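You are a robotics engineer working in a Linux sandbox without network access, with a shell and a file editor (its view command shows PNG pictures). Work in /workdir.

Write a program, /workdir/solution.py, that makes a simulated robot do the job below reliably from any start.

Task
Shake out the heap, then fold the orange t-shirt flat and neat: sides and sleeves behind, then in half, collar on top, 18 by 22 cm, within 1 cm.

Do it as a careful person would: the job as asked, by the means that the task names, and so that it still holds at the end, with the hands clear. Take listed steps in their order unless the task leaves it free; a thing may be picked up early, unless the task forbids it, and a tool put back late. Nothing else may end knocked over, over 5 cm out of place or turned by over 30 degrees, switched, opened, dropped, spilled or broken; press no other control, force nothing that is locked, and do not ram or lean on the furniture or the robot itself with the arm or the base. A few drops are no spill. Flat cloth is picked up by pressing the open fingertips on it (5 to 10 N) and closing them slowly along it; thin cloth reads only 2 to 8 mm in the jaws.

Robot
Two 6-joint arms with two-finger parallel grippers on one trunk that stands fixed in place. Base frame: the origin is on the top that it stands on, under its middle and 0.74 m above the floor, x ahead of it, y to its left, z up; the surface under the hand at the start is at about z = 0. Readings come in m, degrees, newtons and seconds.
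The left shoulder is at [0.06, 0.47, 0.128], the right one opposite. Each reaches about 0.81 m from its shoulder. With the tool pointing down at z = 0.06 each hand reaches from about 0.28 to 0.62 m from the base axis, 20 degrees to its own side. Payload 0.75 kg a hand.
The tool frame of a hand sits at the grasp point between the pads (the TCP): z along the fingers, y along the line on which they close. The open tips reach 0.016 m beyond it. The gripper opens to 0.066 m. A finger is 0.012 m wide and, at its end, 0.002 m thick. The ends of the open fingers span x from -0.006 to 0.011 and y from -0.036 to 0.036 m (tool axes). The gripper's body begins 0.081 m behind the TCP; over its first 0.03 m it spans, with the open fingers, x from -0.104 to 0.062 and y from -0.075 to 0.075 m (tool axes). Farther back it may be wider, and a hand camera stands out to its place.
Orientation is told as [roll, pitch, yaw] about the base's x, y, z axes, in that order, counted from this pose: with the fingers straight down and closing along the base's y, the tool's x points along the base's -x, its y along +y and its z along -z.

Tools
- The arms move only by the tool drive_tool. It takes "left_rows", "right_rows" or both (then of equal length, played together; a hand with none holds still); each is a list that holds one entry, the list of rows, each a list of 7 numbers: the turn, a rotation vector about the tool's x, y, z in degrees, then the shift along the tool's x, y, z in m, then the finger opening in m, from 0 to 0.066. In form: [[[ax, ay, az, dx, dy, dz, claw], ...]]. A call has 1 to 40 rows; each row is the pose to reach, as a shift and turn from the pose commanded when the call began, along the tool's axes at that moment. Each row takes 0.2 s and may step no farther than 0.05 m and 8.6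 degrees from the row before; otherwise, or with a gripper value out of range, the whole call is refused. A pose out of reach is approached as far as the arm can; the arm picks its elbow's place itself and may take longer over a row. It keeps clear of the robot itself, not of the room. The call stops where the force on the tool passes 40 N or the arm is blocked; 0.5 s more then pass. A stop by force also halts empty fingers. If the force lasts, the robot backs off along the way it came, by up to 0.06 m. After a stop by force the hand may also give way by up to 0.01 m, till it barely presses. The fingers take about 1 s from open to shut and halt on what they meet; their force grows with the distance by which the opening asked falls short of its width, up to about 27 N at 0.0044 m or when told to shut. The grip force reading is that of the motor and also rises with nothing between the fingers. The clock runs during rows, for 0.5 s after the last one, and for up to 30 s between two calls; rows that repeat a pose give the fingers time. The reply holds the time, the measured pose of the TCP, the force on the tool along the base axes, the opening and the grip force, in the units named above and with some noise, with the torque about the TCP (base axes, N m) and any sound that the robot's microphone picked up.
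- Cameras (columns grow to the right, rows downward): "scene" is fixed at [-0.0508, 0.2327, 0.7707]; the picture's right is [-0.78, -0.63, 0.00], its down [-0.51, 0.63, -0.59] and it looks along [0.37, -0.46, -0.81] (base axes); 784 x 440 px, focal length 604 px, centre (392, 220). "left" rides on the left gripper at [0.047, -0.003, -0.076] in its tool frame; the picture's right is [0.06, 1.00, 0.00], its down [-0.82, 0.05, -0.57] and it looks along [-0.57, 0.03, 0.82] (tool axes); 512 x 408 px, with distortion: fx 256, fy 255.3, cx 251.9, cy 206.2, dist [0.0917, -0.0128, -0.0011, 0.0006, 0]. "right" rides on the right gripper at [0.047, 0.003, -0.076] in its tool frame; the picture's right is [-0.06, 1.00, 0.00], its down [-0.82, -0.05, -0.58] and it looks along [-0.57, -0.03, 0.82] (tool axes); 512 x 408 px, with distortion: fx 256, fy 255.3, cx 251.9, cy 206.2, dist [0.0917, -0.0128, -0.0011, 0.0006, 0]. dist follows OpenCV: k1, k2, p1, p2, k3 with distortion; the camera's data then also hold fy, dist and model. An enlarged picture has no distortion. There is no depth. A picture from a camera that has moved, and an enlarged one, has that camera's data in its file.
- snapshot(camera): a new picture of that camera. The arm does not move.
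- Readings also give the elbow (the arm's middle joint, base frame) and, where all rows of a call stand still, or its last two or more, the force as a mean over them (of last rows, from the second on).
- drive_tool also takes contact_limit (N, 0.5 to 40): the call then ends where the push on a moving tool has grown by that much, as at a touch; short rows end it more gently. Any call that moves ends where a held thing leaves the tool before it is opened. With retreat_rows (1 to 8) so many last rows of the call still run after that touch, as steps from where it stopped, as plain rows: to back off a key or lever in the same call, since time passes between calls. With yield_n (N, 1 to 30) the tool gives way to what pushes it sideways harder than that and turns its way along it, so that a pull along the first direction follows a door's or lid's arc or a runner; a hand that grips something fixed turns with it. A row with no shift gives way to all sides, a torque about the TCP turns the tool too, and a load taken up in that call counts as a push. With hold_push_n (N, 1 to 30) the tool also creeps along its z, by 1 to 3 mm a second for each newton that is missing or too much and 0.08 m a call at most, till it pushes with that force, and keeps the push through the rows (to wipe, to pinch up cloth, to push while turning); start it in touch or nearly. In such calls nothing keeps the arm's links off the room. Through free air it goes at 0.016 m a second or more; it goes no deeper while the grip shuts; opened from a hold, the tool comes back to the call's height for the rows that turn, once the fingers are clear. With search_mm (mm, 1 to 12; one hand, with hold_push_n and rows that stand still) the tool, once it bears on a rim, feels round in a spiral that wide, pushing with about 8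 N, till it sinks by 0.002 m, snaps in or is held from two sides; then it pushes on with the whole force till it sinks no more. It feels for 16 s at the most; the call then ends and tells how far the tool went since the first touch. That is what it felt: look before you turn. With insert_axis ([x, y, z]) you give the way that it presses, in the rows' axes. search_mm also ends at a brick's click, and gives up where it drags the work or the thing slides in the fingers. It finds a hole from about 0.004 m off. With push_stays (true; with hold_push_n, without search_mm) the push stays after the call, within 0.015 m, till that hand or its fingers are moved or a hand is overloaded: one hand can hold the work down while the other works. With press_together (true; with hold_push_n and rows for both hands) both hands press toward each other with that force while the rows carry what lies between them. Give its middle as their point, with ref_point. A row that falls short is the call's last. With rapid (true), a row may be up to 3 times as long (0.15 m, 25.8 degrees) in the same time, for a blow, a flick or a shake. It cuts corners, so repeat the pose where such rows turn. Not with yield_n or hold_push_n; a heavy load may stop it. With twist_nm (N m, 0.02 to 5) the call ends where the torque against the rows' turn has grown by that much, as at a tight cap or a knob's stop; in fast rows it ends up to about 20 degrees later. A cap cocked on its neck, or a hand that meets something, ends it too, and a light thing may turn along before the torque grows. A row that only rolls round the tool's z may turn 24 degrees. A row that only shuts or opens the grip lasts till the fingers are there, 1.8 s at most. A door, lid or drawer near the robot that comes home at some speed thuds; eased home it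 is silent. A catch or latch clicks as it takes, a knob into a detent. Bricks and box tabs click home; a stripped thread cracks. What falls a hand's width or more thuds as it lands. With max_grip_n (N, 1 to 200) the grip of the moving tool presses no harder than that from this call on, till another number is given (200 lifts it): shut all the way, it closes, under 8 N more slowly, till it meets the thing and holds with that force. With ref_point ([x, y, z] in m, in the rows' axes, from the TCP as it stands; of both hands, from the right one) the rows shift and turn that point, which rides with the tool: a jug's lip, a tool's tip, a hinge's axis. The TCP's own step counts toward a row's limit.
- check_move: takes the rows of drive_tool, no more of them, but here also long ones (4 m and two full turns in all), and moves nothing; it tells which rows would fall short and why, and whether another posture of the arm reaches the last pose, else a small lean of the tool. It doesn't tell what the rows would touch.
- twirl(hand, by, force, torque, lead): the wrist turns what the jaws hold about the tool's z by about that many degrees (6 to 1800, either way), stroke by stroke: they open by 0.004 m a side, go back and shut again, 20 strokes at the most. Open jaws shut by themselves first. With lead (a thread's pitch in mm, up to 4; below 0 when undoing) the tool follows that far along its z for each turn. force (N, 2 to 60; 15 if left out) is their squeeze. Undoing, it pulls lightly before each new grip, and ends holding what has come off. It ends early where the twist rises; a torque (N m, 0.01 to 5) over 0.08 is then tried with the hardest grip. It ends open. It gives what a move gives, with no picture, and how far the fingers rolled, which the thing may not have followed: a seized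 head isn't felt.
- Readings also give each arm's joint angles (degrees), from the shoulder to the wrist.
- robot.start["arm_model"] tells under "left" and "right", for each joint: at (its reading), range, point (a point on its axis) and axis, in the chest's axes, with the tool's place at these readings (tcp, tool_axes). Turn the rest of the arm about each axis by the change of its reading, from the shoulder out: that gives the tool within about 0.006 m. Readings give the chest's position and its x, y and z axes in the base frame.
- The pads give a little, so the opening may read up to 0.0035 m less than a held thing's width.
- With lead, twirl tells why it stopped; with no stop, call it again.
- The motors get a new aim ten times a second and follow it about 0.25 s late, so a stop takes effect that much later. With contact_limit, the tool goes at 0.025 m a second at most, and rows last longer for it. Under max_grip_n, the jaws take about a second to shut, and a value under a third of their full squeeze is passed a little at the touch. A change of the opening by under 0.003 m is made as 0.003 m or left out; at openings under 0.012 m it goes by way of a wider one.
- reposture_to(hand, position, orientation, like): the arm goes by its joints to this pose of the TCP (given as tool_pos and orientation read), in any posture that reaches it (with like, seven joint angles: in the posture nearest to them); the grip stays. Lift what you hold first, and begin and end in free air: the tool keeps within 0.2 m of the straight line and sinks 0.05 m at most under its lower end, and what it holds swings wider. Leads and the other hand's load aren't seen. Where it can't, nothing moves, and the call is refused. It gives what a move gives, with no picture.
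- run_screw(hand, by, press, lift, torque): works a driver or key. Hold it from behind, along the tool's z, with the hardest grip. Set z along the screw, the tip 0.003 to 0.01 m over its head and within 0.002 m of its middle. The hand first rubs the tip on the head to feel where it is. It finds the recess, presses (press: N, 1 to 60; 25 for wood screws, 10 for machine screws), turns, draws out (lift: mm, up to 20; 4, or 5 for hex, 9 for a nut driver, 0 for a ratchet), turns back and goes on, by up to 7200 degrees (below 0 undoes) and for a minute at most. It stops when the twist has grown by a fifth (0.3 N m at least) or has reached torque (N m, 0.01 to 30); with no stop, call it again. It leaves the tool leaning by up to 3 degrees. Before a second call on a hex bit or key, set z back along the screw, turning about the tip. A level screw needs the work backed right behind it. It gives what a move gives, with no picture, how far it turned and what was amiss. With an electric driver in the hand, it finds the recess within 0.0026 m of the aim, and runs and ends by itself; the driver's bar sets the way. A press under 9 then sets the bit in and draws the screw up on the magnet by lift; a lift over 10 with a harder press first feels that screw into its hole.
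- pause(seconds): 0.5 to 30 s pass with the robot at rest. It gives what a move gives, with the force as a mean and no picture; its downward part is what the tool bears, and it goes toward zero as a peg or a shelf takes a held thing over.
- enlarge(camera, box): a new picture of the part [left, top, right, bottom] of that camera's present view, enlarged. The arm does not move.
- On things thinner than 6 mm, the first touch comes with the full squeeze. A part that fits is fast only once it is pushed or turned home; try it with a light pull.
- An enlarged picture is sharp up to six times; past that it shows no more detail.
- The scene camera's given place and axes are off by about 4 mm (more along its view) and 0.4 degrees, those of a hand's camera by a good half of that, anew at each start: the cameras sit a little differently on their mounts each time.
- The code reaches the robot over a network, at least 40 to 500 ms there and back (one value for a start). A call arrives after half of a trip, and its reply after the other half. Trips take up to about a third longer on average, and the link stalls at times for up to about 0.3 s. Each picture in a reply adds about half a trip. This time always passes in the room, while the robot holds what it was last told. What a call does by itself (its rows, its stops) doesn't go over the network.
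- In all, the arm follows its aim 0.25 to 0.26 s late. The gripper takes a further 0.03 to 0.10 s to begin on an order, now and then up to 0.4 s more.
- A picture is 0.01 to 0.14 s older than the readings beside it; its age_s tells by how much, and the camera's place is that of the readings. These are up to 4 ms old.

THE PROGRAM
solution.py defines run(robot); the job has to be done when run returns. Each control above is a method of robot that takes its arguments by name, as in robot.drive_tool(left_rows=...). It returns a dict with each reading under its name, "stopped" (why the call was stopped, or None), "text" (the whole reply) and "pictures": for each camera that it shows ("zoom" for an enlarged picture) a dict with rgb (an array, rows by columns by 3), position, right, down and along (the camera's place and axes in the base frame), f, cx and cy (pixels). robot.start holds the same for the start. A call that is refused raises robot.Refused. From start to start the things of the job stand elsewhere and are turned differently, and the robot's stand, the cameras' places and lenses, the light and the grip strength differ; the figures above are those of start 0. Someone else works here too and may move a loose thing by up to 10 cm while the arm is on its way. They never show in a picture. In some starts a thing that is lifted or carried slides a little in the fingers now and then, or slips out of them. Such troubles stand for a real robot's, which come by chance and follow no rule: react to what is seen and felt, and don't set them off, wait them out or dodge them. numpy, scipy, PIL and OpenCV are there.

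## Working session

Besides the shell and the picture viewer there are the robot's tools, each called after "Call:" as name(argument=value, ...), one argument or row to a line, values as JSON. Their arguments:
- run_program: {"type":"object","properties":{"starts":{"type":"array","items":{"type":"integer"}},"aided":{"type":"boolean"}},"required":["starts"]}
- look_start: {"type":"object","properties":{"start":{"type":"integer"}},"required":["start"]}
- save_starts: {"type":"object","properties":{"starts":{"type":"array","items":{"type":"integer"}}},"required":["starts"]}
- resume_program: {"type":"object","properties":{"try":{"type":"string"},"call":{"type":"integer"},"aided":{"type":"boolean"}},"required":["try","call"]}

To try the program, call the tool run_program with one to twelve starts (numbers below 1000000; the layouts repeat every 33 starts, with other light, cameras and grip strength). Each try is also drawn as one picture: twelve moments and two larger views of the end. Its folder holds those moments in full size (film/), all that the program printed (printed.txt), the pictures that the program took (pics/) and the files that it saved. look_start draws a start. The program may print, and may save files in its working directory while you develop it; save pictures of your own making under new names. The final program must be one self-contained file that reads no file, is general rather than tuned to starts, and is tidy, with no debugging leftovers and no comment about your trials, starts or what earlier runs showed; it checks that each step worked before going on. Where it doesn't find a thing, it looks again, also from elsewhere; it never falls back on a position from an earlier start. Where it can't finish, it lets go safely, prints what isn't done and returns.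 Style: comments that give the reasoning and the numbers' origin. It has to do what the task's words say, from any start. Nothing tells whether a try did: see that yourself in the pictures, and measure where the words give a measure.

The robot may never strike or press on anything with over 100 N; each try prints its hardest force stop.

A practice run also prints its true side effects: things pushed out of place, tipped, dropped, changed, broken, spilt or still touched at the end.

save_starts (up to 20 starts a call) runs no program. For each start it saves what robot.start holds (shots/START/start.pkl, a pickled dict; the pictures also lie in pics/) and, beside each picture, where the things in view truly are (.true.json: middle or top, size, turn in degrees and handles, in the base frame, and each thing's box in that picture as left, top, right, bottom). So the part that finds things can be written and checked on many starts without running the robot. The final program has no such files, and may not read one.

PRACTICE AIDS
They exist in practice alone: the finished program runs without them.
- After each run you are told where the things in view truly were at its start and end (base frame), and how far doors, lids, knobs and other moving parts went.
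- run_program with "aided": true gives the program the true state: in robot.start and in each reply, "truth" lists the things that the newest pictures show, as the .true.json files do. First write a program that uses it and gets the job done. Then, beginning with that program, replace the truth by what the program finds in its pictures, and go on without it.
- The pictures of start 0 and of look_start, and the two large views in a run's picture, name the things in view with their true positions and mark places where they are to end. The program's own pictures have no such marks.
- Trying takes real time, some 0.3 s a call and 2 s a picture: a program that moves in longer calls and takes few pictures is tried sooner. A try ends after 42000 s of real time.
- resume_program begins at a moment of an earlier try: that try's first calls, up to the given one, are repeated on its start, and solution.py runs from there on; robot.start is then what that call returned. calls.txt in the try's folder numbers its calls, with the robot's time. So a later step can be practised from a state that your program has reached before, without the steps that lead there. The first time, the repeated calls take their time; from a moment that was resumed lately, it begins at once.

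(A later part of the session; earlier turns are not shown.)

```bash
cd /workdir; grep -rIl --include='*.txt' --include='*.md' --include='*.log' -e '17:05' -e 'extended' -e 'You have until' . 2>/dev/null | head; ls -la --time-style=full-iso runs/053_start127 | head -20; ls -la --time-style=full-iso solution.py; ls -d --time-style=full-iso -l runs/05[0-3]_start* | awk '{print $7, $9}' | cut -c1-8,19- | sed -n '1p;12p;24p;$p'
```

```text
total 29060
drwxr-xr-x   4 agent agent    4096 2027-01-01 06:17:02.774382602 +0000 .
drwxr-xr-x 247 agent agent   12288 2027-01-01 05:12:59.634555193 +0000 ..
-rw-r--r--   1 agent agent    5485 1970-01-01 00:00:00.000000000 +0000 calls.txt
drwxr-xr-x   2 agent agent    4096 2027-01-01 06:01:30.502424469 +0000 film
-rw-r--r--   1 agent agent 1526248 1970-01-01 00:00:00.000000000 +0000 film.png
-rw-r--r--   1 agent agent    3623 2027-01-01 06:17:02.790413188 +0000 log.txt
-rw-r--r--   1 agent agent 2620169 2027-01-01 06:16:37.236161034 +0000 look016_x.pkl
-rw-r--r--   1 agent agent  136007 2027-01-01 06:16:37.438383739 +0000 look016_x.png
-rw-r--r--   1 agent agent 2679332 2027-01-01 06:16:39.716221637 +0000 look047_x.pkl
-rw-r--r--   1 agent agent  137112 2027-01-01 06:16:39.934383627 +0000 look047_x.png
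-rw-r--r--   1 agent agent 2705433 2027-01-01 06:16:42.302383521 +0000 look079_x.pkl
-rw-r--r--   1 agent agent  142954 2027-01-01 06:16:42.526383511 +0000 look079_x.png
-rw-r--r--   1 agent agent 2707115 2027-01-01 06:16:44.963768236 +0000 look108_x.pkl
-rw-r--r--   1 agent agent  143744 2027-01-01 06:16:45.186725692 +0000 look108_x.png
-rw-r--r--   1 agent agent 2686211 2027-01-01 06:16:47.662383280 +0000 look137_x.pkl
-rw-r--r--   1 agent agent  142922 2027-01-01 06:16:47.890383270 +0000 look137_x.png
-rw-r--r--   1 agent agent 2681112 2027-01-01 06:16:50.420738952 +0000 look165_x.pkl
-rw-r--r--   1 agent agent  143795 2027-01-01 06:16:50.750383142 +0000 look165_x.png
-rw-r--r--   1 agent agent 2699700 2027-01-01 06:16:54.021122147 +0000 look194_fold_sider.pkl
-rw-r--r-- 1 agent agent 71868 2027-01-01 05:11:57.561989267 +0000 solution.py
01:46:05 runs/050_start100
01:46:31 runs/050_start99
06:18:14 runs/051_start32
06:17:02 runs/053_start127
```

```bash
cd /workdir; cat solution.py | sed -n 1,420p
```

```text
"""Shakes out a heaped t-shirt with two arms and folds it to 18 by 22 cm, collar on top.

Before each step the hands' cameras and the scene camera map the table, and the shirt's outline
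and height on that map decide what comes next. So a step that missed is seen, and made again:

1. Lift the shirt by its sleeves, shake it and lay it face down, hem away from the robot.
2. Turn back the shoulders, spread the sleeves and draw the body smooth.
3. Fold each side, with its sleeve, onto the back.
4. Fold the collar's half onto the hem's, which brings the front on top.
5. Stroke and pat the packet flat, take the hands away and measure it.

Lengths are in metres and places in the base frame.
"""

import cv2
import numpy as np
from scipy import ndimage, optimize

SIDES = ("left", "right")
SIGN = {"left": 1.0, "right": -1.0}       # the side of the base's y axis that an arm stands on
JOINTS = [0, 1, 3, 4, 5, 6]               # the third of the seven listed joints is a dummy
TIP = 0.016                               # the fingertips reach this far beyond the TCP
WIDE = 0.066                              # the fingers' full opening
UP = np.array([0.0, 0.0, 1.0])


class Unfinished(Exception):
    """The job cannot be taken further; the text says what is missing."""


# ---------------------------------------------------------------- geometry

def unit(v):
    v = np.asarray(v, float)
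    return v / max(np.linalg.norm(v), 1e-12)


def rotation(vector):
    return cv2.Rodrigues(np.asarray(vector, float))[0]


def rotation_vector(R):
    return cv2.Rodrigues(np.ascontiguousarray(R))[0].ravel()


def pose(position, R):
    T = np.eye(4)
    T[:3, :3], T[:3, 3] = R, position
    return T


def attitude(roll, pitch, yaw):
    """Tool axes for an orientation as the robot tells it, in degrees."""
    a, b, c = np.radians([roll, pitch, yaw])
    return rotation([0, 0, c]) @ rotation([0, b, 0]) @ rotation([a, 0, 0]) @ np.diag([-1.0, 1.0, -1.0])


def gap(A, B):
    """Distance (m) and angle (degrees) between two poses."""
    turn = rotation_vector(A[:3, :3].T @ B[:3, :3])
    return np.linalg.norm(A[:3, 3] - B[:3, 3]), np.degrees(np.linalg.norm(turn))


def between(A, B, share):
    """A pose on the way from A to B, with the fingertips on a straight line."""
    R = A[:3, :3] @ rotation(share * rotation_vector(A[:3, :3].T @ B[:3, :3]))
    return pose(tips(A) + share * (tips(B) - tips(A)) - TIP * R[:, 2], R)


def tips(T):
    return T[:3, 3] + TIP * T[:3, 2]


def shifted(T, by):
    return pose(T[:3, 3] + by, T[:3, :3])


def body(T):
    """The corners of the gripper's body at that pose, by its stated extents."""
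    corners = [(x, y, z) for x in (-0.104, 0.062) for y in (-0.075, 0.075) for z in (-0.081, -0.111)]
    return np.array(corners) @ T[:3, :3].T + T[:3, 3]


class Arm:
    """One arm's kinematics from robot.start. Joint angles are in radians.

    `offset` is what the true joint angles have beyond the readings; Calibration finds it.
    """

    def __init__(self, start, side):
        model, chest = start["arm_model"][side], np.array(start["chest position"])
        self.rest = np.radians(model["at"])[JOINTS]
        self.points = np.array(model["point"])[JOINTS] + chest
        self.axes = np.array([unit(a) for a in np.array(model["axis"])[JOINTS]])
        u, _, vt = np.linalg.svd(np.array(model["tool_axes"]).T)
        self.tool = pose(np.array(model["tcp"]) + chest, u @ vt)
        self.shoulder = self.points[1]
        self.offset = np.zeros(6)
        # Keep 3 degrees off the joints' ends, and the elbow at 28 degrees or more:
        # it is straight at 11, where a small step of the tool needs a large one of the joints.
        self.low, self.high = np.radians(np.array(model["range"])[JOINTS] + [3.0, -3.0]).T
        self.low[2] = np.radians(28.0)

    def chain(self, q):
        """The tool's pose, and each joint's point and axis."""
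        T, points, axes = np.eye(4), np.empty((6, 3)), np.empty((6, 3))
        for j in range(6):
            points[j] = T[:3, :3] @ self.points[j] + T[:3, 3]
            axes[j] = T[:3, :3] @ self.axes[j]
            R = rotation(self.axes[j] * (q[j] - self.rest[j]))
            T = T @ pose(self.points[j] - R @ self.points[j], R)
        return T @ self.tool, points, axes

    def read_pose(self, q):
        return self.chain(q)[0]

    def true_pose(self, q):
        return self.chain(q + self.offset)[0]

    def solve(self, goal, q, true=True):
        """Joint readings near q that put the fingertips where goal has them, or None.

        Where a joint is at its end the tool leans instead, by choice about the line on which the
        jaws close, as that keeps both tips level, but not till its body comes near the table.
        """
        offset, q = self.offset if true else 0.0, np.clip(q, self.low, self.high)
        W = goal[:3, :3] @ np.diag([0.02, 0.005, 0.02]) @ goal[:3, :3].T
        for _ in range(30):
            T, points, axes = self.chain(q + offset)
            error = np.r_[tips(goal) - tips(T), W @ rotation_vector(goal[:3, :3] @ T[:3, :3].T)]
            J = np.vstack([np.cross(axes, tips(T) - points).T, W @ axes.T])
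            step = np.linalg.solve(J.T @ J + 1e-6 * np.eye(6), J.T @ error)
            bounds = np.maximum(self.low - q, -0.25), np.minimum(self.high - q, 0.25)
            if (step < bounds[0]).any() or (step > bounds[1]).any():
                step = optimize.lsq_linear(1e3 * J, 1e3 * error, bounds, method="bvls").x
            if np.abs(step).max() < 3e-4:
                break
            q = q + step
        return q if np.linalg.norm(error[:3]) < 0.002 and body(T)[:, 2].min() > 0.015 else None

    def reach(self, goal, true=True):
        """Joint readings for goal in the usual posture (elbow up, wrist bent down), or None."""
        out = goal[:2, 3] - self.shoulder[:2]
        handed = -np.sign(self.axes[0][2])            # 1 where the waist turns clockwise
        waist = -handed * np.arctan2(out[1], out[0])
        yaw = np.arctan2(-goal[0, 1], goal[1, 1])
        roll = (waist + handed * yaw + np.pi) % (2 * np.pi) - np.pi
        return self.solve(goal, np.clip([waist, 0.2, 1.4, 0.0, 1.3, roll], self.low, self.high), true)


# ---------------------------------------------------------------- pictures

class Grid:
    """A map of the table top: rows run along -x, columns along -y."""

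    def __init__(self, cell, x=(0.03, 0.63), y=(-0.42, 0.42)):
        self.cell, self.corner = cell, np.array([x[1], y[1]])
        self.shape = (round((x[1] - x[0]) / cell), round((y[1] - y[0]) / cell))
        self.xy = self.place(np.moveaxis(np.indices(self.shape), 0, -1))

    def place(self, index):
        return self.corner - self.cell * np.asarray(index, float)

    def index(self, xy):
        return (self.corner - np.asarray(xy, float)) / self.cell

    def at(self, image, xy):
        index = np.moveaxis(self.index(xy), -1, 0)
        return ndimage.map_coordinates(image.astype(np.float32), index.reshape(2, -1), order=1).reshape(index.shape[1:])


def disc(radius):
    size = 2 * max(1, round(radius)) + 1
    return cv2.getStructuringElement(cv2.MORPH_ELLIPSE, (size, size))


def blur(image, sigma, weight=None):
    if weight is None:
        return cv2.GaussianBlur(image.astype(np.float32), (0, 0), sigma)
    return blur(image * weight, sigma) / (blur(weight, sigma) + 1e-6)


class View:
    """One picture, with its camera's place as read and as calibrated."""

    def __init__(self, camera, picture, q=None):
        self.camera, self.q = camera, q
        self.rgb = np.ascontiguousarray(picture["rgb"], np.uint8)
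        self.focal = np.array([picture["f"], picture.get("fy", picture["f"])])
        self.centre = np.array([picture["cx"], picture["cy"]])
        self.dist = np.array(picture["dist"] if picture.get("dist") is not None else np.zeros(5), float)
        u, _, vt = np.linalg.svd(np.array([picture[k] for k in ("right", "down", "along")]).T)
        self.read = pose(picture["position"], u @ vt)
        self.true = self.read.copy()
        self.own = np.zeros(6)                  # this view's small turn and shift beyond the arm's offsets
        self.clear = np.ones(self.rgb.shape[:2], np.uint8)

    def mask_fingers(self, tool, opening=WIDE):
        """Each open finger covers a wedge from its tip down to a corner of the picture."""
        for side in (-1, 1):
            tip = self.pixel(tool[:3, :3] @ [0.008, side * (opening / 2 - 0.004), TIP + 0.003] + tool[:3, 3], self.read)
            wedge = np.array([[0, -8], [300, 12], [300, 400], [105, 400], [-3, 30]]) * [side, 1] + tip
            cv2.fillPoly(self.clear, [np.round(wedge).astype(np.int32)], 0)

    def pixel(self, points, T=None):
        T = self.true if T is None else T
        local = (np.asarray(points, np.float32) - T[:3, 3].astype(np.float32)) @ T[:3, :3].astype(np.float32)
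        depth = np.maximum(local[..., 2], 1e-3)
        x, y = np.clip(local[..., 0] / depth, -1.5, 1.5), np.clip(local[..., 1] / depth, -1.5, 1.5)
        k1, k2, p1, p2, k3 = self.dist.astype(np.float32)
        r2 = x * x + y * y
        bend = 1 + r2 * (k1 + r2 * (k2 + r2 * k3))
        bent = np.stack([x * bend + 2 * p1 * x * y + p2 * (r2 + 2 * x * x),
                         y * bend + p1 * (r2 + 2 * y * y) + 2 * p2 * x * y], -1)
        return (self.centre - 0.5 + self.focal * bent).astype(np.float32)

    def rays(self, points):
        """Directions, in the camera's axes, in which it sees these points."""
        return (points - self.true[:3, 3]) @ self.true[:3, :3]

    def on_table(self, grid, height=0.0):
        """The picture laid on the map at that height (one or one a cell), and where it is usable."""
        uv = self.pixel(np.dstack([grid.xy, np.broadcast_to(height, grid.shape)]))
        rgb = cv2.remap(self.rgb, uv, None, cv2.INTER_LINEAR, borderMode=cv2.BORDER_REPLICATE)
        return rgb.astype(np.float32), cv2.remap(self.clear, uv, None, cv2.INTER_NEAREST) > 0


def redness(rgb):
    """log(red / blue): about 0.7 on the wood, 1.2 on the shirt and 0 on the robot."""
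    return np.log((rgb[..., 0] + 3) / (rgb[..., 2] + 3))


def texture(rgb, usable, cell):
    """Detail between 1.5 and 6 mm (weave, grain, crumbs, seams) at an even contrast."""
    robot = (blur(redness(rgb), 1.0) < 0.25) & (rgb[..., 1] < 215)
    robot = cv2.morphologyEx(robot.astype(np.uint8), cv2.MORPH_OPEN, disc(0.004 / cell))
    weight = cv2.erode((usable & (robot == 0)).astype(np.uint8), disc(0.005 / cell)).astype(np.float32)
    light = np.log(rgb[..., 1] + 10)
    fine = max(0.0013, 0.8 * cell) / cell
    detail = blur(light, fine, weight) - blur(light, 4 * fine, weight)
    return weight * detail / np.sqrt(blur(detail ** 2, 5 * fine, weight) + 0.004 ** 2), weight


def orange_blob(view, grid):
    """The largest patch that is clearly redder than the wood round it, or None."""
    rgb, usable = view.on_table(grid)
    red = blur(redness(rgb), 1.0)
    usable = usable & (red > 0.1)
    if usable.sum() * grid.cell ** 2 < 0.05:
        return None
    terms = np.dstack([np.ones(grid.shape), grid.xy, blur(np.log(rgb[..., 1] + 10), 0.03 / grid.cell, usable)])
    wood = usable
    for _ in range(4):
        over = red - terms @ np.linalg.lstsq(terms[wood], red[wood], rcond=None)[0]
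        wood = usable & (over < 0.1) & (over > -0.2)
    blob = cv2.morphologyEx((usable & (over > 0.25)).astype(np.uint8), cv2.MORPH_OPEN, disc(1))
    labels, count = ndimage.label(cv2.morphologyEx(blob, cv2.MORPH_CLOSE, disc(0.02 / grid.cell)))
    if count == 0:
        return None
    blob = ndimage.binary_fill_holes(labels == 1 + np.argmax(np.bincount(labels.ravel())[1:]))
    return blob if blob.sum() * grid.cell ** 2 > 0.004 else None


# ---------------------------------------------------------------- calibration

class Calibration:
    """Finds the joints' offsets and the cameras' seats from pictures of the same table.

    The readings put a hand's camera up to 6 degrees wrong, or 5 cm on the table. A constant offset
    in each joint explains nearly all of it, and all views must agree on where the wood's grain lies.
    Unknowns: for each hand 6 offsets and its camera's turn and shift; then the scene camera's.
    """

    FIRST = {"left": 0, "right": 12, "scene": 24}
    OWN = np.r_[np.radians([0.15] * 3), [0.0005] * 3]       # play that differs from view to view

    def __init__(self, arms):
        self.arms = arms
        # The spreads are the robot's stated errors. The joints that lift the arm can be off by
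        # little, or the fingertips would be centimetres off rather than millimetres.
        hand = np.r_[np.radians([2.5, 1.0, 1.0, 5.0, 2.0, 3.0]), np.radians([0.2] * 3), [0.0016] * 3]
        scene = np.r_[np.radians([0.35] * 3), [0.004, 0.004, 0.008]]
        self.mean = np.zeros(30)
        self.information = np.diag(np.r_[hand, hand, scene] ** -2.0)

    def place(self, view, x=None):
        """Sets the view's true pose; returns how it turns and shifts with each unknown."""
        x = self.mean if x is None else x
        first, T, slope = self.FIRST[view.camera], view.read, np.zeros((6, 30))
        if view.camera != "scene":
            arm = self.arms[view.camera]
            tool, points, axes = arm.chain(view.q + x[first:first + 6])
            T = tool @ np.linalg.inv(arm.read_pose(view.q)) @ T
            slope[:, first:first + 6] = np.vstack([axes.T, np.cross(axes, T[:3, 3] - points).T])
            first += 6
        slope[:3, first:first + 3] = slope[3:, first + 3:first + 6] = T[:3, :3]
        T = T @ pose(x[first + 3:first + 6], rotation(x[first:first + 3]))
        view.true = pose(T[:3, 3] + view.own[3:], rotation(view.own[:3]) @ T[:3, :3])
        return slope

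    def adjust(self, views, matches, x):
        """Least squares, robust to wrong matches. Returns the unknowns and their information.

        A match is (view a, view b, rays in a, rays in b, height, its doubt, covariance on the map).
        """
        size = 30 + 6 * len(views)
        prior = np.zeros((size, size))
        prior[:30, :30] = self.information
        prior[30:, 30:] = np.diag(np.tile(self.OWN, len(views)) ** -2.0)
        for width in (6.0, 3.0, 2.0, 1.5, 1.5):
            slopes = np.zeros((len(views), 6, size))
            for k, view in enumerate(views):
                slopes[k, :, :30] = self.place(view, x)
                slopes[k, :, 30 + 6 * k:36 + 6 * k] = np.eye(6)
            H = prior.copy()
            g = prior @ np.concatenate([x - self.mean] + [view.own for view in views])
            for a, b, rays_a, rays_b, height, doubt, covariance in matches:
                (spot_a, lean_a, J_a), (spot_b, lean_b, J_b) = (
                    self.footprint(views[a], rays_a, height), self.footprint(views[b], rays_b, height))
                parallax = (lean_a - lean_b) * doubt[:, None]
                W = np.linalg.inv(covariance + parallax[:, :, None] * parallax[:, None, :])
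                miss, J = spot_a - spot_b, np.concatenate([J_a, -J_b], 2)
                W /= (1 + np.einsum("ni,nij,nj->n", miss, W, miss) / width ** 2)[:, None, None]
                both, JW = np.vstack([slopes[a], slopes[b]]), np.einsum("nik,nij->njk", J, W)
                H += both.T @ np.einsum("njk,njl->kl", JW, J) @ both
                g += both.T @ np.einsum("njk,nj->k", JW, miss)
            step = -np.linalg.solve(H, g)
            x = x + step[:30]
            for k, view in enumerate(views):
                view.own = view.own + step[30 + 6 * k:36 + 6 * k]
        for view in views:
            self.place(view, x)
        return x, np.linalg.inv(np.linalg.inv(H)[:30, :30])

    @staticmethod
    def footprint(view, rays, height):
        """Where rays meet a height, their lean, and how that spot moves with the camera."""
        rays = rays @ view.true[:3, :3].T
        arm = rays * ((height - view.true[2, 3]) / rays[:, 2])[:, None]
        lean = rays[:, :2] / rays[:, 2:]
        flatten = np.concatenate([np.broadcast_to(np.eye(2), (len(rays), 2, 2)), -lean[:, :, None]], 2)
        return view.true[:2, 3] + arm[:, :2], lean, np.concatenate([np.cross(arm[:, None], flatten), flatten], 2)

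    def blob_matches(self, views):
        """The heap's middle as one rough point that all views share, about 4 cm up."""
        grid, rays = Grid(0.004, (-0.02, 0.62)), {}
        for k, view in enumerate(views):
            blob = orange_blob(view, grid)
            if blob is not None and view.on_table(grid)[1][ndimage.binary_dilation(blob, iterations=2)].mean() > 0.97:
                rays[k] = view.rays(np.r_[grid.xy[blob].mean(0), 0.0][None])
        doubt = np.eye(2)[None] * 0.012 ** 2 * max(1, len(rays) / 2)
        return [(a, b, rays[a], rays[b], np.array([0.04]), np.array([0.01]), doubt) for a in rays for b in rays if a < b]

    def patch_matches(self, views, cell, search, cloth):
        """Matches patches of grain or weave between all pairs of views; cloth tells where that lies."""
        grid = Grid(cell, (0.04, 0.58))
        maps = [texture(*view.on_table(grid), cell) for view in views]
        half, span = 11, round(search / cell)
        full = [cv2.blur(weight, (2 * half + 1,) * 2) for _, weight in maps]
        rim = half + span
        spots = np.mgrid[rim:grid.shape[0] - rim:2 * half, rim:grid.shape[1] - rim:2 * half].reshape(2, -1).T
        matches = []
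        for a in range(len(views)):
            for b in range(a + 1, len(views)):
                found = []
                for r, c in spots[(full[a][tuple(spots.T)] > 0.95) & (full[b][tuple(spots.T)] > 0.8)]:
                    score = cv2.matchTemplate(maps[b][0][r - rim:r + rim + 1, c - rim:c + rim + 1],
                                              maps[a][0][r - half:r + half + 1, c - half:c + half + 1],
                                              cv2.TM_CCORR_NORMED)
                    peak = sharp_peak(score)
                    if peak is not None:
                        found.append((r, c, *(peak[0] - span), *peak[1].ravel()))
                if found:
                    found = np.array(found)
                    here, there = grid.place(found[:, :2]), grid.place(found[:, :2] + found[:, 2:4])
                    on_cloth = cloth(here) | cloth(there)
                    matches.append((a, b, views[a].rays(np.c_[here, np.zeros(len(here))]),
                                    views[b].rays(np.c_[there, np.zeros(len(here))]),
                                    np.where(on_cloth, 0.008, 0.0), np.where(on_cloth, 0.03, 0.0003),
                                    found[:, 4:].reshape(-1, 2, 2) * cell ** 2 * len(views) / 2))
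        return matches

    def update(self, views, first):
        """Registers the views of one look and keeps what they tell. Returns the number of matches."""
        x = self.mean
        for view in views:
            self.place(view)
        rough = self.blob_matches(views) if first else []
        if rough:
            x, _ = self.adjust(views, rough, x)
        levels = [(0.003, 0.036), (0.003, 0.018), (0.002, 0.010)] if first else []
        for cell, search in levels + [(0.0015, 0.006)]:
            grid = Grid(0.004)
            blobs = [blob for blob in (orange_blob(view, grid) for view in views) if blob is not None]
            near = cv2.dilate((sum(blobs, np.zeros(grid.shape)) >= 2).astype(np.uint8), disc(4))
            matches = self.patch_matches(views, cell, search, lambda xy: grid.at(near, xy) > 0.5)
            x, information = self.adjust(views, matches + (rough if search > 0.015 else []), x)
        self.mean, self.information = x, information
        for side, arm in self.arms.items():
            arm.offset = x[self.FIRST[side]:self.FIRST[side] + 6].copy()
        return sum(len(match[2]) for match in matches)


def sharp_peak(score):
    """The best match to a fraction of a cell, with its covariance; grain fixes one direction only."""
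    r, c = np.unravel_index(np.argmax(score), score.shape)
    if not (0 < r < len(score) - 1 and 0 < c < score.shape[1] - 1 and 0.45 < score[r, c] < 0.999):
        return None
    s = score[r - 1:r + 2, c - 1:c + 2].astype(float)
    mixed = (s[0, 2] + s[2, 0] - s[0, 0] - s[2, 2]) / 4
    a, d = 2 * s[1, 1] - s[0, 1] - s[2, 1] + 0.002, 2 * s[1, 1] - s[1, 0] - s[1, 2] + 0.002
    if a * d - mixed ** 2 < 1e-5:
        return None
    spread = np.array([[d, -mixed], [-mixed, a]]) / (a * d - mixed ** 2)
    shift = np.clip(spread @ [s[2, 1] - s[0, 1], s[1, 2] - s[1, 0]] / 2, -1, 1)
    return shift + [r, c], spread * 0.06 * (1.1 - s[1, 1]) + 0.02 * np.eye(2)


# ---------------------------------------------------------------- moving
```

```bash
cd /workdir; sed -n 420,900p solution.py
```

```text
FIRM = 0.0017                             # a pinch that reads less holds only the tip of a pleat
SAG = 0.012                               # the soft joints leave the tool this far below its aim


class OutOfReach(Exception):
    """A planned path has a pose that an arm cannot take; nothing has moved."""


class Hands:
    """Both arms. Takes true poses, and keeps the joint angles last commanded, as rows start there."""

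    def __init__(self, robot):
        self.robot, self.state = robot, robot.start
        self.arms = {side: Arm(robot.start, side) for side in SIDES}
        self.aim = {side: self.joints(side) for side in SIDES}
        self.opening = {side: WIDE for side in SIDES}
        self.unsure = set(SIDES)                # the hands whose commanded pose is only guessed

    def joints(self, side):
        return np.radians(self.state[f"{side}_joint angles"])[JOINTS]

    def read(self, side):
        return pose(self.state[f"{side}_tool_pos"], attitude(*self.state[f"{side}_orientation"]))

    def where(self, side):
        arm, q = self.arms[side], self.joints(side)
        return arm.true_pose(q) @ np.linalg.inv(arm.read_pose(q)) @ self.read(side)

    def aimed(self, side):
        return self.arms[side].true_pose(self.aim[side])

    def holds(self, side):
        """Shut on nothing, the jaws read 0; a pinch of the shirt reads 2 mm or more."""
        return self.opening[side] == 0 and self.state[f"{side}_width"] > 0.0008

    def drive(self, paths, **options):
        """Plays lists of (joint angles, opening). Returns False if they were cut short."""
        for first in range(0, len(next(iter(paths.values()))), 40):
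            rows = {}
            for side, path in paths.items():
                arm, path = self.arms[side], path[first:first + 40]
                back = np.linalg.inv(arm.read_pose(self.aim[side]))
                steps = [(back @ arm.read_pose(q), opening) for q, opening in path]
                rows[f"{side}_rows"] = [[np.r_[np.degrees(rotation_vector(T[:3, :3])), T[:3, 3], opening].tolist()
                                         for T, opening in steps]]
                self.aim[side], self.opening[side] = path[-1]
            self.state = self.robot.drive_tool(**rows, **options)
            if self.state["stopped"] or "as far as the arm can" in self.state["text"]:
                self.aim.update({side: self.joints(side) for side in paths})
                self.unsure |= set(paths)
                return False
        return True

    def lines(self, routes, pace=0.04, turn=8.0):
        """Rows along straight legs; routes has for each hand as many (pose, opening) as there are legs."""
        paths = {side: [] for side in routes}
        q = {side: self.aim[side] for side in routes}
        for leg in zip(*routes.values()):
            legs = {side: (self.arms[side].true_pose(q[side]), *end) for side, end in zip(routes, leg)}
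            count = max(1, max(int(np.ceil(max(np.divide(gap(A, B), (pace, turn))) - 0.01)) for A, B, _ in legs.values()))
            for k in range(count):
                ends = {side: self.arms[side].solve(between(A, B, (k + 1) / count), q[side])
                        for side, (A, B, _) in legs.items()}
                for side, steps in self.steps(q, ends, 1.15 * pace, turn + 0.3).items():
                    paths[side] += [(step, legs[side][2]) for step in steps]
                q = ends
        return paths

    def steps(self, starts, ends, pace, turn):
        """Even steps of the joints, as few as keep each row within that length and turn."""
        if any(q is None for q in ends.values()):
            raise OutOfReach()
        for count in range(1, 120):
            paths = {side: np.linspace(starts[side], q, count + 1) for side, q in ends.items()}
            poses = [[self.arms[side].read_pose(q) for q in path] for side, path in paths.items()]
            if all(np.less(gap(A, B), (pace, turn)).all() for path in poses for A, B in zip(path, path[1:])):
                break
        return {side: path[1:] for side, path in paths.items()}

    def follow(self, routes, pace=0.04, turn=8.0, **options):
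        return self.drive(self.lines(routes, pace, turn), **options)

    def home_in(self, goals, opening):
        """One more leg, aimed past the goals by as much as the soft joints now fall short."""
        short = {side: np.clip(tips(self.aimed(side)) - tips(self.where(side)), -0.012, 0.012) for side in goals}
        return self.follow({side: [(shifted(T, short[side]), opening)] for side, T in goals.items()}, 0.025)

    def travel(self, goals, opening=WIDE, true=True):
        """Through free air by the joints, which stay in range all the way; a last row lets them settle."""
        ends = {side: self.arms[side].reach(goal, true) for side, goal in goals.items()}
        paths = self.steps(self.aim, ends, 0.048, 8.3)
        return self.drive({side: [(q, opening) for q in (*path, path[-1])] for side, path in paths.items()})

    def nearest(self, side, goal):
        """The pose that the arm takes for goal, with whatever lean it needs."""
        q = self.arms[side].reach(goal)
        if q is None:
            raise OutOfReach()
        return self.arms[side].true_pose(q)

    def place(self, side, position, orientation):
        """Goes to a pose as read, whatever was commanded before."""
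        q = self.arms[side].reach(pose(position, attitude(*orientation)), true=False)
        self.state = self.robot.reposture_to(hand=side, position=list(position), orientation=list(orientation),
                                             like=np.insert(np.degrees(q), 2, 0.0).tolist())
        self.aim[side] = self.joints(side) if self.state["stopped"] else q
        if not self.state["stopped"]:
            self.unsure.discard(side)

    def shut(self, slides):
        """Closes the jaws over a second while each tool slides so far; returns what they then read."""
        self.follow({side: [(shifted(self.aimed(side), share * np.r_[slide, 0.0]), (1 - share) * self.opening[side])
                            for share in (0.2, 0.4, 0.6, 0.8, 1.0, 1.0, 1.0)] for side, slide in slides.items()},
                    max_grip_n=25)
        for _ in range(4):                      # the gripper is sometimes late
            if all(not self.holds(side) or self.state[f"{side}_finger_force"] > 6 for side in slides):
                break
            self.follow({side: [(self.aimed(side), 0.0)] * 2 for side in slides})
        return {side: self.state[f"{side}_width"] for side in slides}

    def let_go(self, sides, opening=0.03, ease=0.0, strokes=None):
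        """Opens only so far that the fingers push no cloth aside, easing off by so much; then rises.

        A stroke before that lays down the pleat which stood between the jaws.
        """
        self.follow({side: [(shifted(self.aimed(side), ease * UP), opening)] for side in sides})
        if strokes:
            self.follow({side: [(shifted(self.aimed(side), strokes[side]), opening)] for side in sides}, 0.01)
        self.follow({side: [(shifted(self.aimed(side), 0.09 * UP), opening)] for side in sides}, 0.03)

    def view(self, camera):
        picture = self.robot.snapshot(camera=camera)["pictures"][camera]
        if camera == "scene":
            return View(camera, picture)
        view = View(camera, picture, self.joints(camera))
        view.mask_fingers(self.read(camera), self.state[f"{camera}_width"])
        return view


def across(v):
    """The level direction a quarter turn to the left of v."""
    return np.array([-v[1], v[0]])


def grip(xy, height, facing, lean=(0.0, 0.0)):
    """The tool's pose with the middle of its fingertips at that place and height.

    The camera looks toward facing, and the jaws close across that. The fingers point down, then
    lean toward the direction of lean by its length in degrees.
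    """
    y = np.r_[across(unit(facing)), 0.0]
    R = rotation(np.radians([lean[1], -lean[0], 0.0])) @ np.array([np.cross(y, -UP), y, -UP]).T
    return pose(np.r_[xy, height] - TIP * R[:, 2], R)


def apart(A, B):
    """Whether the grippers' bodies keep 0.01 m from each other at these poses."""
    ways = [unit(np.r_[way[:2], 0.0]) for way in (tips(A) - tips(B), A[:3, 0], A[:3, 1], B[:3, 0], B[:3, 1])]
    a, b = (body(T) @ np.transpose(ways) for T in (A, B))
    return np.maximum(a.min(0) - b.max(0), b.min(0) - a.max(0)).max() > 0.01


def turned(v, degrees):
    return np.cos(np.radians(degrees)) * v + np.sin(np.radians(degrees)) * across(v)


def swing(a, b, height, landing, facing, leans, yaw=0.0):
    """Poses that turn cloth over from a to b like a page, going from one lean to the other.

    The way rises steeply, so that the cloth hangs, and sinks at 35 degrees, so that it stays taut.
    Slack let down from above would bunch, and leave the crease to chance. All poses but the last,
    which the hands home in on, allow for the sag: a pleat that scrapes along would ruck the cloth below.
    """
    way = np.linalg.norm(b - a)
    return [grip(a + t * (b - a), min(0.008 + 2 * t * way, height, landing + 0.7 * (1 - t) * way) + SAG * (t < 1),
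                 turned(facing, t * yaw), (1 - t) * leans[0] + t * leans[1])
            for t in (0.02, 0.1, 0.25, 0.45, 0.65, 0.8, 0.92, 1.0)]


# ---------------------------------------------------------------- seeing the shirt

MAP = Grid(0.002, (0.03, 0.60), (-0.402, 0.402))
CLOTH = 0.004                             # the height of the shirt's edge over the table
POLE = 0.045                              # the radius of the trunk's foot


def grown(mask, metres):
    return cv2.dilate(mask.astype(np.uint8), disc(metres / MAP.cell)) > 0


def shrunk(mask, metres):
    return ~grown(~mask, metres)


def opened(mask, metres):
    """Without the parts narrower than twice that."""
    return grown(shrunk(mask, metres), metres)


def closed(mask, metres):
    """With the gaps narrower than twice that filled."""
    count = round(metres / MAP.cell) + 1
    return shrunk(grown(np.pad(mask, count), metres), metres)[count:-count, count:-count]


def largest(mask):
    labels, count = ndimage.label(mask)
    return labels == 1 + np.argmax(np.bincount(labels.ravel())[1:]) if count else mask


def hull(mask):
    filled = np.zeros(mask.shape, np.uint8)
    if mask.any():
        cv2.fillConvexPoly(filled, cv2.convexHull(cv2.findNonZero(mask.astype(np.uint8))), 1)
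    return filled > 0


def wood_levels(colour, free):
    """The wood's colour, carried on smoothly under the shirt; None if too little wood shows."""
    colour, free = colour[1::3, 1::3], free[1::3, 1::3]
    x, y = np.moveaxis(MAP.xy[1::3, 1::3] - [0.3, 0.0], -1, 0)
    terms = np.dstack([np.ones(x.shape), x, y, x * x, x * y, y * y])
    if free.sum() < 150:
        return None

    def trend(values, wood):
        return terms @ np.linalg.solve(terms[wood].T @ terms[wood] + np.diag([0, 0.1, 0.1, 0.02, 0.02, 0.02]),
                                       terms[wood].T @ values[wood])

    # The shirt has less blue than the wood, so the palest cells are wood.
    yellow = colour[..., 0]
    wood = free & (yellow < np.percentile(yellow[free], 20) + 0.13)
    for _ in range(4):
        over = yellow - trend(yellow, wood)
        wood = free & (over < 0.08) & (over > -0.25)
        if wood.sum() < 50:
            return None
    smooth = trend(colour, wood)
    smooth += blur((colour - smooth) * wood[..., None], 4) / (blur(wood, 4)[..., None] + 0.02)
    return cv2.resize(smooth.astype(np.float32), MAP.shape[::-1])


def shirt_score(view, near, height=CLOTH):
    """For each cell 0 on wood, about 1 on the shirt and nan where hidden; and where it is white."""
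    rgb, clear = view.on_table(MAP, height)
    r, g, b = np.moveaxis(blur(np.log(rgb + 3), 0.6), -1, 0)
    colour = np.dstack([g - b, r - g, g])
    grey = grown(shrunk(r - b < 0.2, 0.004), 0.010)
    wood = wood_levels(colour, clear & ~grey & ~near)
    if wood is None:
        return np.full(MAP.shape, np.nan, np.float32), np.zeros(MAP.shape, bool)
    yellow, red, light = np.moveaxis(colour - wood, -1, 0)
    # log(green / blue) is 0.33 higher on the shirt, less where glare pales both. In strong light
    # the shirt's red and green reach the picture's ceiling: it is then brighter and less red.
    blown = 1.3 * np.clip(-red, 0, 0.15) * np.clip(light / 0.08, 0, 1)
    blown += near * np.clip(light - 0.05, 0, 0.18) * np.clip((0.10 - red) / 0.06, 0, 1)
    blown *= np.clip((np.exp(r) - 225) / 20, 0, 1)
    score = (np.maximum(yellow, 0) + blown) / np.clip(0.9 * wood[..., 0], 0.2, 0.33)
    white = clear & (r - b < 0.3) & (yellow + red < -0.15) & (light > -0.05)
    return np.where(clear & ~grey, score, np.nan).astype(np.float32), white


def relief(views):
    """The cloth's height in each cell: that at which the views agree best on its mottled weave."""
    heights, middle = np.arange(-0.002, 0.056, 0.002), 0.012
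    maps = [np.dstack(texture(*view.on_table(MAP, middle), MAP.cell)) for view in views]
    agreement = []
    for height in heights:
        total, squares, count = np.zeros((3, *MAP.shape), np.float32)
        for view, layers in zip(views, maps):
            # From one height to another, a view's map grows about the spot under its camera.
            scale = (view.true[2, 3] - height) / (view.true[2, 3] - middle)
            warp = np.c_[scale * np.eye(2), (1 - scale) * MAP.index(view.true[:2, 3])[::-1]]
            detail, weight = cv2.split(cv2.warpAffine(layers, warp, MAP.shape[::-1]))
            total, squares, count = total + detail, squares + detail ** 2, count + weight
        agreement.append(blur((total ** 2 - squares) / np.maximum(count * (count - 1), 1), 0.005 / MAP.cell))
    weight = np.exp((np.array(agreement) - np.max(agreement, 0)) / 0.01)
    return cv2.medianBlur((np.tensordot(heights, weight, 1) / weight.sum(0)).astype(np.float32), 5)


def steepness(views):
    """How sharply the colour changes from cell to cell: under 0.03 on wood, over 0.05 at the shirt's rim."""
    total, count = 0.0, 0.0
    for view in views:
        rgb, clear = view.on_table(MAP, CLOTH)
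        r, g, b = np.moveaxis(blur(np.log(rgb + 3), 0.8), -1, 0)
        clear = shrunk(clear & ~shrunk(r - b < 0.2, 0.004), 0.008)
        total = total + clear * sum(np.hypot(*np.gradient(layer)) for layer in (g - b, r - g, 0.3 * g))
        count = count + clear
    return total / np.maximum(count, 1)


class Sight:
    """The shirt's footprint and height from several views.

    A single view smears what is high over the table behind it, so a cell counts as shirt only if
    two views in three show it so. Each round finds what the rim encloses; the next keeps that out
    of the wood's model, and in the end the shirt is looked for there alone.
    """

    def __init__(self, views):
        near, steep = np.zeros(MAP.shape, bool), steepness(views)
        rim = opened(steep > max(0.036, 1.5 * np.median(steep)), 0.002)
        foot = np.linalg.norm(MAP.xy, axis=2) < POLE + 0.015
        for number in range(3):
            scores, white = map(np.array, zip(*(shirt_score(view, hull(near) if number == 1 else near) for view in views)))
            seen = np.isfinite(scores).sum(0)
            ranked = np.sort(np.nan_to_num(scores, nan=9.0), 0)
            self.score = np.where(seen >= 2, np.take_along_axis(ranked, seen[None] // 3, 0)[0], 0.0)
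            if number < 2:
                sure = largest(opened(self.score > 0.6, 0.004))
                near = opened(ndimage.binary_fill_holes(closed(rim | sure | foot, 0.004)) & ~foot, 0.006)
                near = grown(ndimage.binary_propagation(sure & near, mask=near), 0.004)
        # A blurred edge lies where the score is half of what the cloth beside it has.
        level = np.clip(0.5 * cv2.dilate(blur(self.score, 1.0), disc(0.008 / MAP.cell)), 0.22, 0.6)
        cloth = largest(closed(opened(near & (self.score > level), 0.004), 0.006))
        self.white = opened(white.sum(0) >= np.maximum(2, seen / 2), 0.004) & near & closed(cloth, 0.05)
        self.mask = ndimage.binary_fill_holes(cloth | (grown(self.white, 0.012) & closed(cloth, 0.05)))
        self.steep, self.area = steep, self.mask.sum() * MAP.cell ** 2
        self.height = relief(views) * self.mask


class Eyes:
    """Surveys of the table with both hands' cameras and the scene camera."""

    # Places and orientations of the left hand, mirrored for the right: as high as the wrist's range
    # allows, and such that the fingers hide another part of the table each time.
    STANDS = [((0.20, 0.30, 0.355), (0, 6, -70)), ((0.20, 0.14, 0.38), (-20, 12, 0)),
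              ((0.33, 0.13, 0.31), (-15, 10, 0)), ((0.42, 0.17, 0.27), (0, 0, -115))]

    def __init__(self, hands):
        self.hands, self.calibration, self.calibrated = hands, Calibration(hands.arms), False
        self.views, self.sight = [], None       # of the last look
        self.alarm = False                      # what moved() last said

    def stand(self, number, side, aside=0.0):
        position, orientation = self.STANDS[number]
        return (np.add(position, (0, aside, 0)) * (1, SIGN[side], 1),
                np.multiply(orientation, (SIGN[side], 1, SIGN[side])))

    def go(self, number, aside=0.0):
        goals = {side: self.stand(number, side, aside) for side in SIDES}
        self.hands.travel({side: pose(p, attitude(*o)) for side, (p, o) in goals.items()}, true=False)
        for side in sorted(self.hands.unsure):
            self.hands.place(side, *goals[side])

    def look(self):
        """Surveys the table; if the views do not tally or show no shirt, again from farther out."""
        for aside in (0.0, 0.05, 0.10):
            self.views = []
            for number in range(len(self.STANDS)):
                self.go(number, aside)
                self.views += [self.hands.view(camera) for camera in SIDES + ("scene",) * (number == 0)]
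            matches = self.calibration.update(self.views, not self.calibrated or aside > 0)
            self.calibrated, self.sight = True, Sight(self.views)
            # Views that tally share over a thousand patches, and the heap covers twice this area.
            if matches > 200 and self.sight.area > 0.012:
                return self.sight
        raise Unfinished("the shirt is not to be seen")

    def moved(self):
        """Whether the scene camera finds the shirt clearly better elsewhere than at the last look.

        The arms' shadows change its colours, but not the fine detail of its rim, seams and weave.
        A pinch forgives 0.007 m. Where the arms hide the shirt, all places match about equally.
        Under 50 cm2 of cloth may match anywhere by chance. An alarm brings a new look; should the
        next picture raise it once more, the hands' cameras are believed, which see far more.
        """
        then, now = next(view for view in self.views if view.camera == "scene"), self.hands.view("scene")
        now.true, span = then.true, round(0.12 / MAP.cell)
        (old, seen), (new, _) = (texture(*view.on_table(MAP, CLOTH), MAP.cell) for view in (then, now))
        match = cv2.matchTemplate(np.pad(new, span), old * grown(self.sight.mask, 0.004), cv2.TM_CCORR)
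        near = np.hypot(*(np.indices(match.shape) - span)) * MAP.cell <= 0.007
        self.alarm = (not self.alarm and seen[self.sight.mask].sum() * MAP.cell ** 2 > 0.005
                      and match[near].max() < 0.75 * match[~near].max())
        return self.alarm


# ---------------------------------------------------------------- the shirt's shape

SHOULDER = 0.13                           # this far from the middle a shoulder is taken, short of the sleeve


def outline(mask):
    rim = max(cv2.findContours(mask.astype(np.uint8), cv2.RETR_EXTERNAL, cv2.CHAIN_APPROX_NONE)[0], key=len)
    return MAP.place(rim[:, 0, ::-1])


def far_ends(sight, toward=None):
    """For each hand a spot just inside an end of the outline, and the way outward.

    The ends are the two farthest apart, or else those farthest along toward and its mirror image.
    """
    rim, cells = outline(sight.mask), MAP.xy[sight.mask]
    if toward is None:
        apart = np.linalg.norm(rim[:, None] - rim[None], axis=2)
        ends = sorted(rim[list(np.unravel_index(apart.argmax(), apart.shape))], key=lambda end: -end[1])
    else:
        ends = [rim[np.argmax(rim @ np.multiply(toward, (1, SIGN[side])))] for side in SIDES]
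    found = {}
    for side, end in zip(SIDES, ends):
        outward = SIGN[side] * unit(ends[0] - ends[1])
        tip = ((end - cells) @ outward < 0.03) & (np.linalg.norm(cells - end, axis=1) < 0.05)
        found[side] = cells[tip].mean(0), outward
    return found


def near_ends(sight):
    """The ends by which to lift a spread shirt, with its collar's end toward the robot, and whether they are shoulders.

    Shoulders that are turned out stand some 0.08 m before the line between the cuffs. Were the
    cuffs taken then, the shoulders would fall under the body, where no finger gets at them.
    """
    cuffs = far_ends(sight, (-0.7, 1.0))
    middle, left = (cuffs["left"][0] + cuffs["right"][0]) / 2, cuffs["left"][1]
    cells, shoulders = MAP.xy[sight.mask] - middle, {}
    for side in SIDES:
        out = SIGN[side] * left
        ahead = np.max(cells[np.abs(cells @ out - SHOULDER) < 0.003] @ across(left), initial=0.0)
        if ahead < 0.05:
            return cuffs, False
        shoulders[side] = middle + SHOULDER * out + (ahead - 0.012) * across(left), out
    return shoulders, True


def line_fit(t, values):
    """Slope and intercept of a line through most of the points."""
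    weight = np.ones(len(t))
    for _ in range(5):
        line = np.polyfit(t, values, 1, w=weight)
        weight = 1 / np.hypot(1, (values - np.polyval(line, t)) / 0.003)
    return line


class Layout:
    """Coordinates on a shirt whose hem lies away from the robot, folded or not.

    u runs from the hem toward the collar, v from midway between the sides to the robot's left.
    The sides' edges below the sleeves give the direction. `crooked` is how far those edges and
    the hem are from three sides of a rectangle.
    """

    def __init__(self, sight):
        self.sight, self.points = sight, MAP.xy[sight.mask]
        rim = outline(sight.mask)
        left, right = (rim[np.argmax(rim @ [1.0, 0.5 * SIGN[side]])] for side in SIDES)
        self.set_axes((left + right) / 2, across(unit(left - right + [0.0, 1e-6])))
        us, shares = np.arange(0.03, 0.18, 0.004), np.linspace(-0.8, 0.8, 15)
        for _ in range(3):
            lines = np.array([line_fit(us, SIGN[side] * self.edge(side, us)) for side in SIDES])
            self.half = np.polyval(lines[0] - lines[1], us.mean()) / 2
            slope, middle = lines.mean(0)
            hem = np.median(self.hem(middle + shares * self.half))
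            self.set_axes(self.xy(hem, middle), unit(self.u + slope * self.v))
        self.length = self.cells[:, 0].max()
        errors = [self.edge(side, us) - self.half for side in SIDES] + [self.hem(shares * self.half)]
        self.crooked = max(np.percentile(np.abs(error), 85) for error in errors)

    def set_axes(self, origin, u):
        self.origin, self.u, self.v = origin, u, -across(u)
        self.cells = self.uv(self.points)

    def square(self):
        """Turns the axes halfway toward square with the hem, which centres the collar if the body lies sheared."""
        vs = np.linspace(-0.8, 0.8, 15) * self.half
        self.set_axes(self.origin, unit(self.u - line_fit(vs, self.hem(vs))[0] / 2 * self.v))

    def align(self, side, half):
        """Lays the axes along the crease on that side, half inside it."""
        us = np.arange(0.03, 0.36, 0.004)
        slope, edge = line_fit(us, SIGN[side] * self.edge(side, us))
        self.set_axes(self.xy(0.0, edge - SIGN[side] * half), unit(self.u + slope * self.v))

    def uv(self, xy):
        return (xy - self.origin) @ np.array([self.u, self.v]).T

    def xy(self, u, v):
        return self.origin + np.multiply.outer(u, self.u) + np.multiply.outer(v, self.v)

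    def extent(self, axis, sign, places):
```

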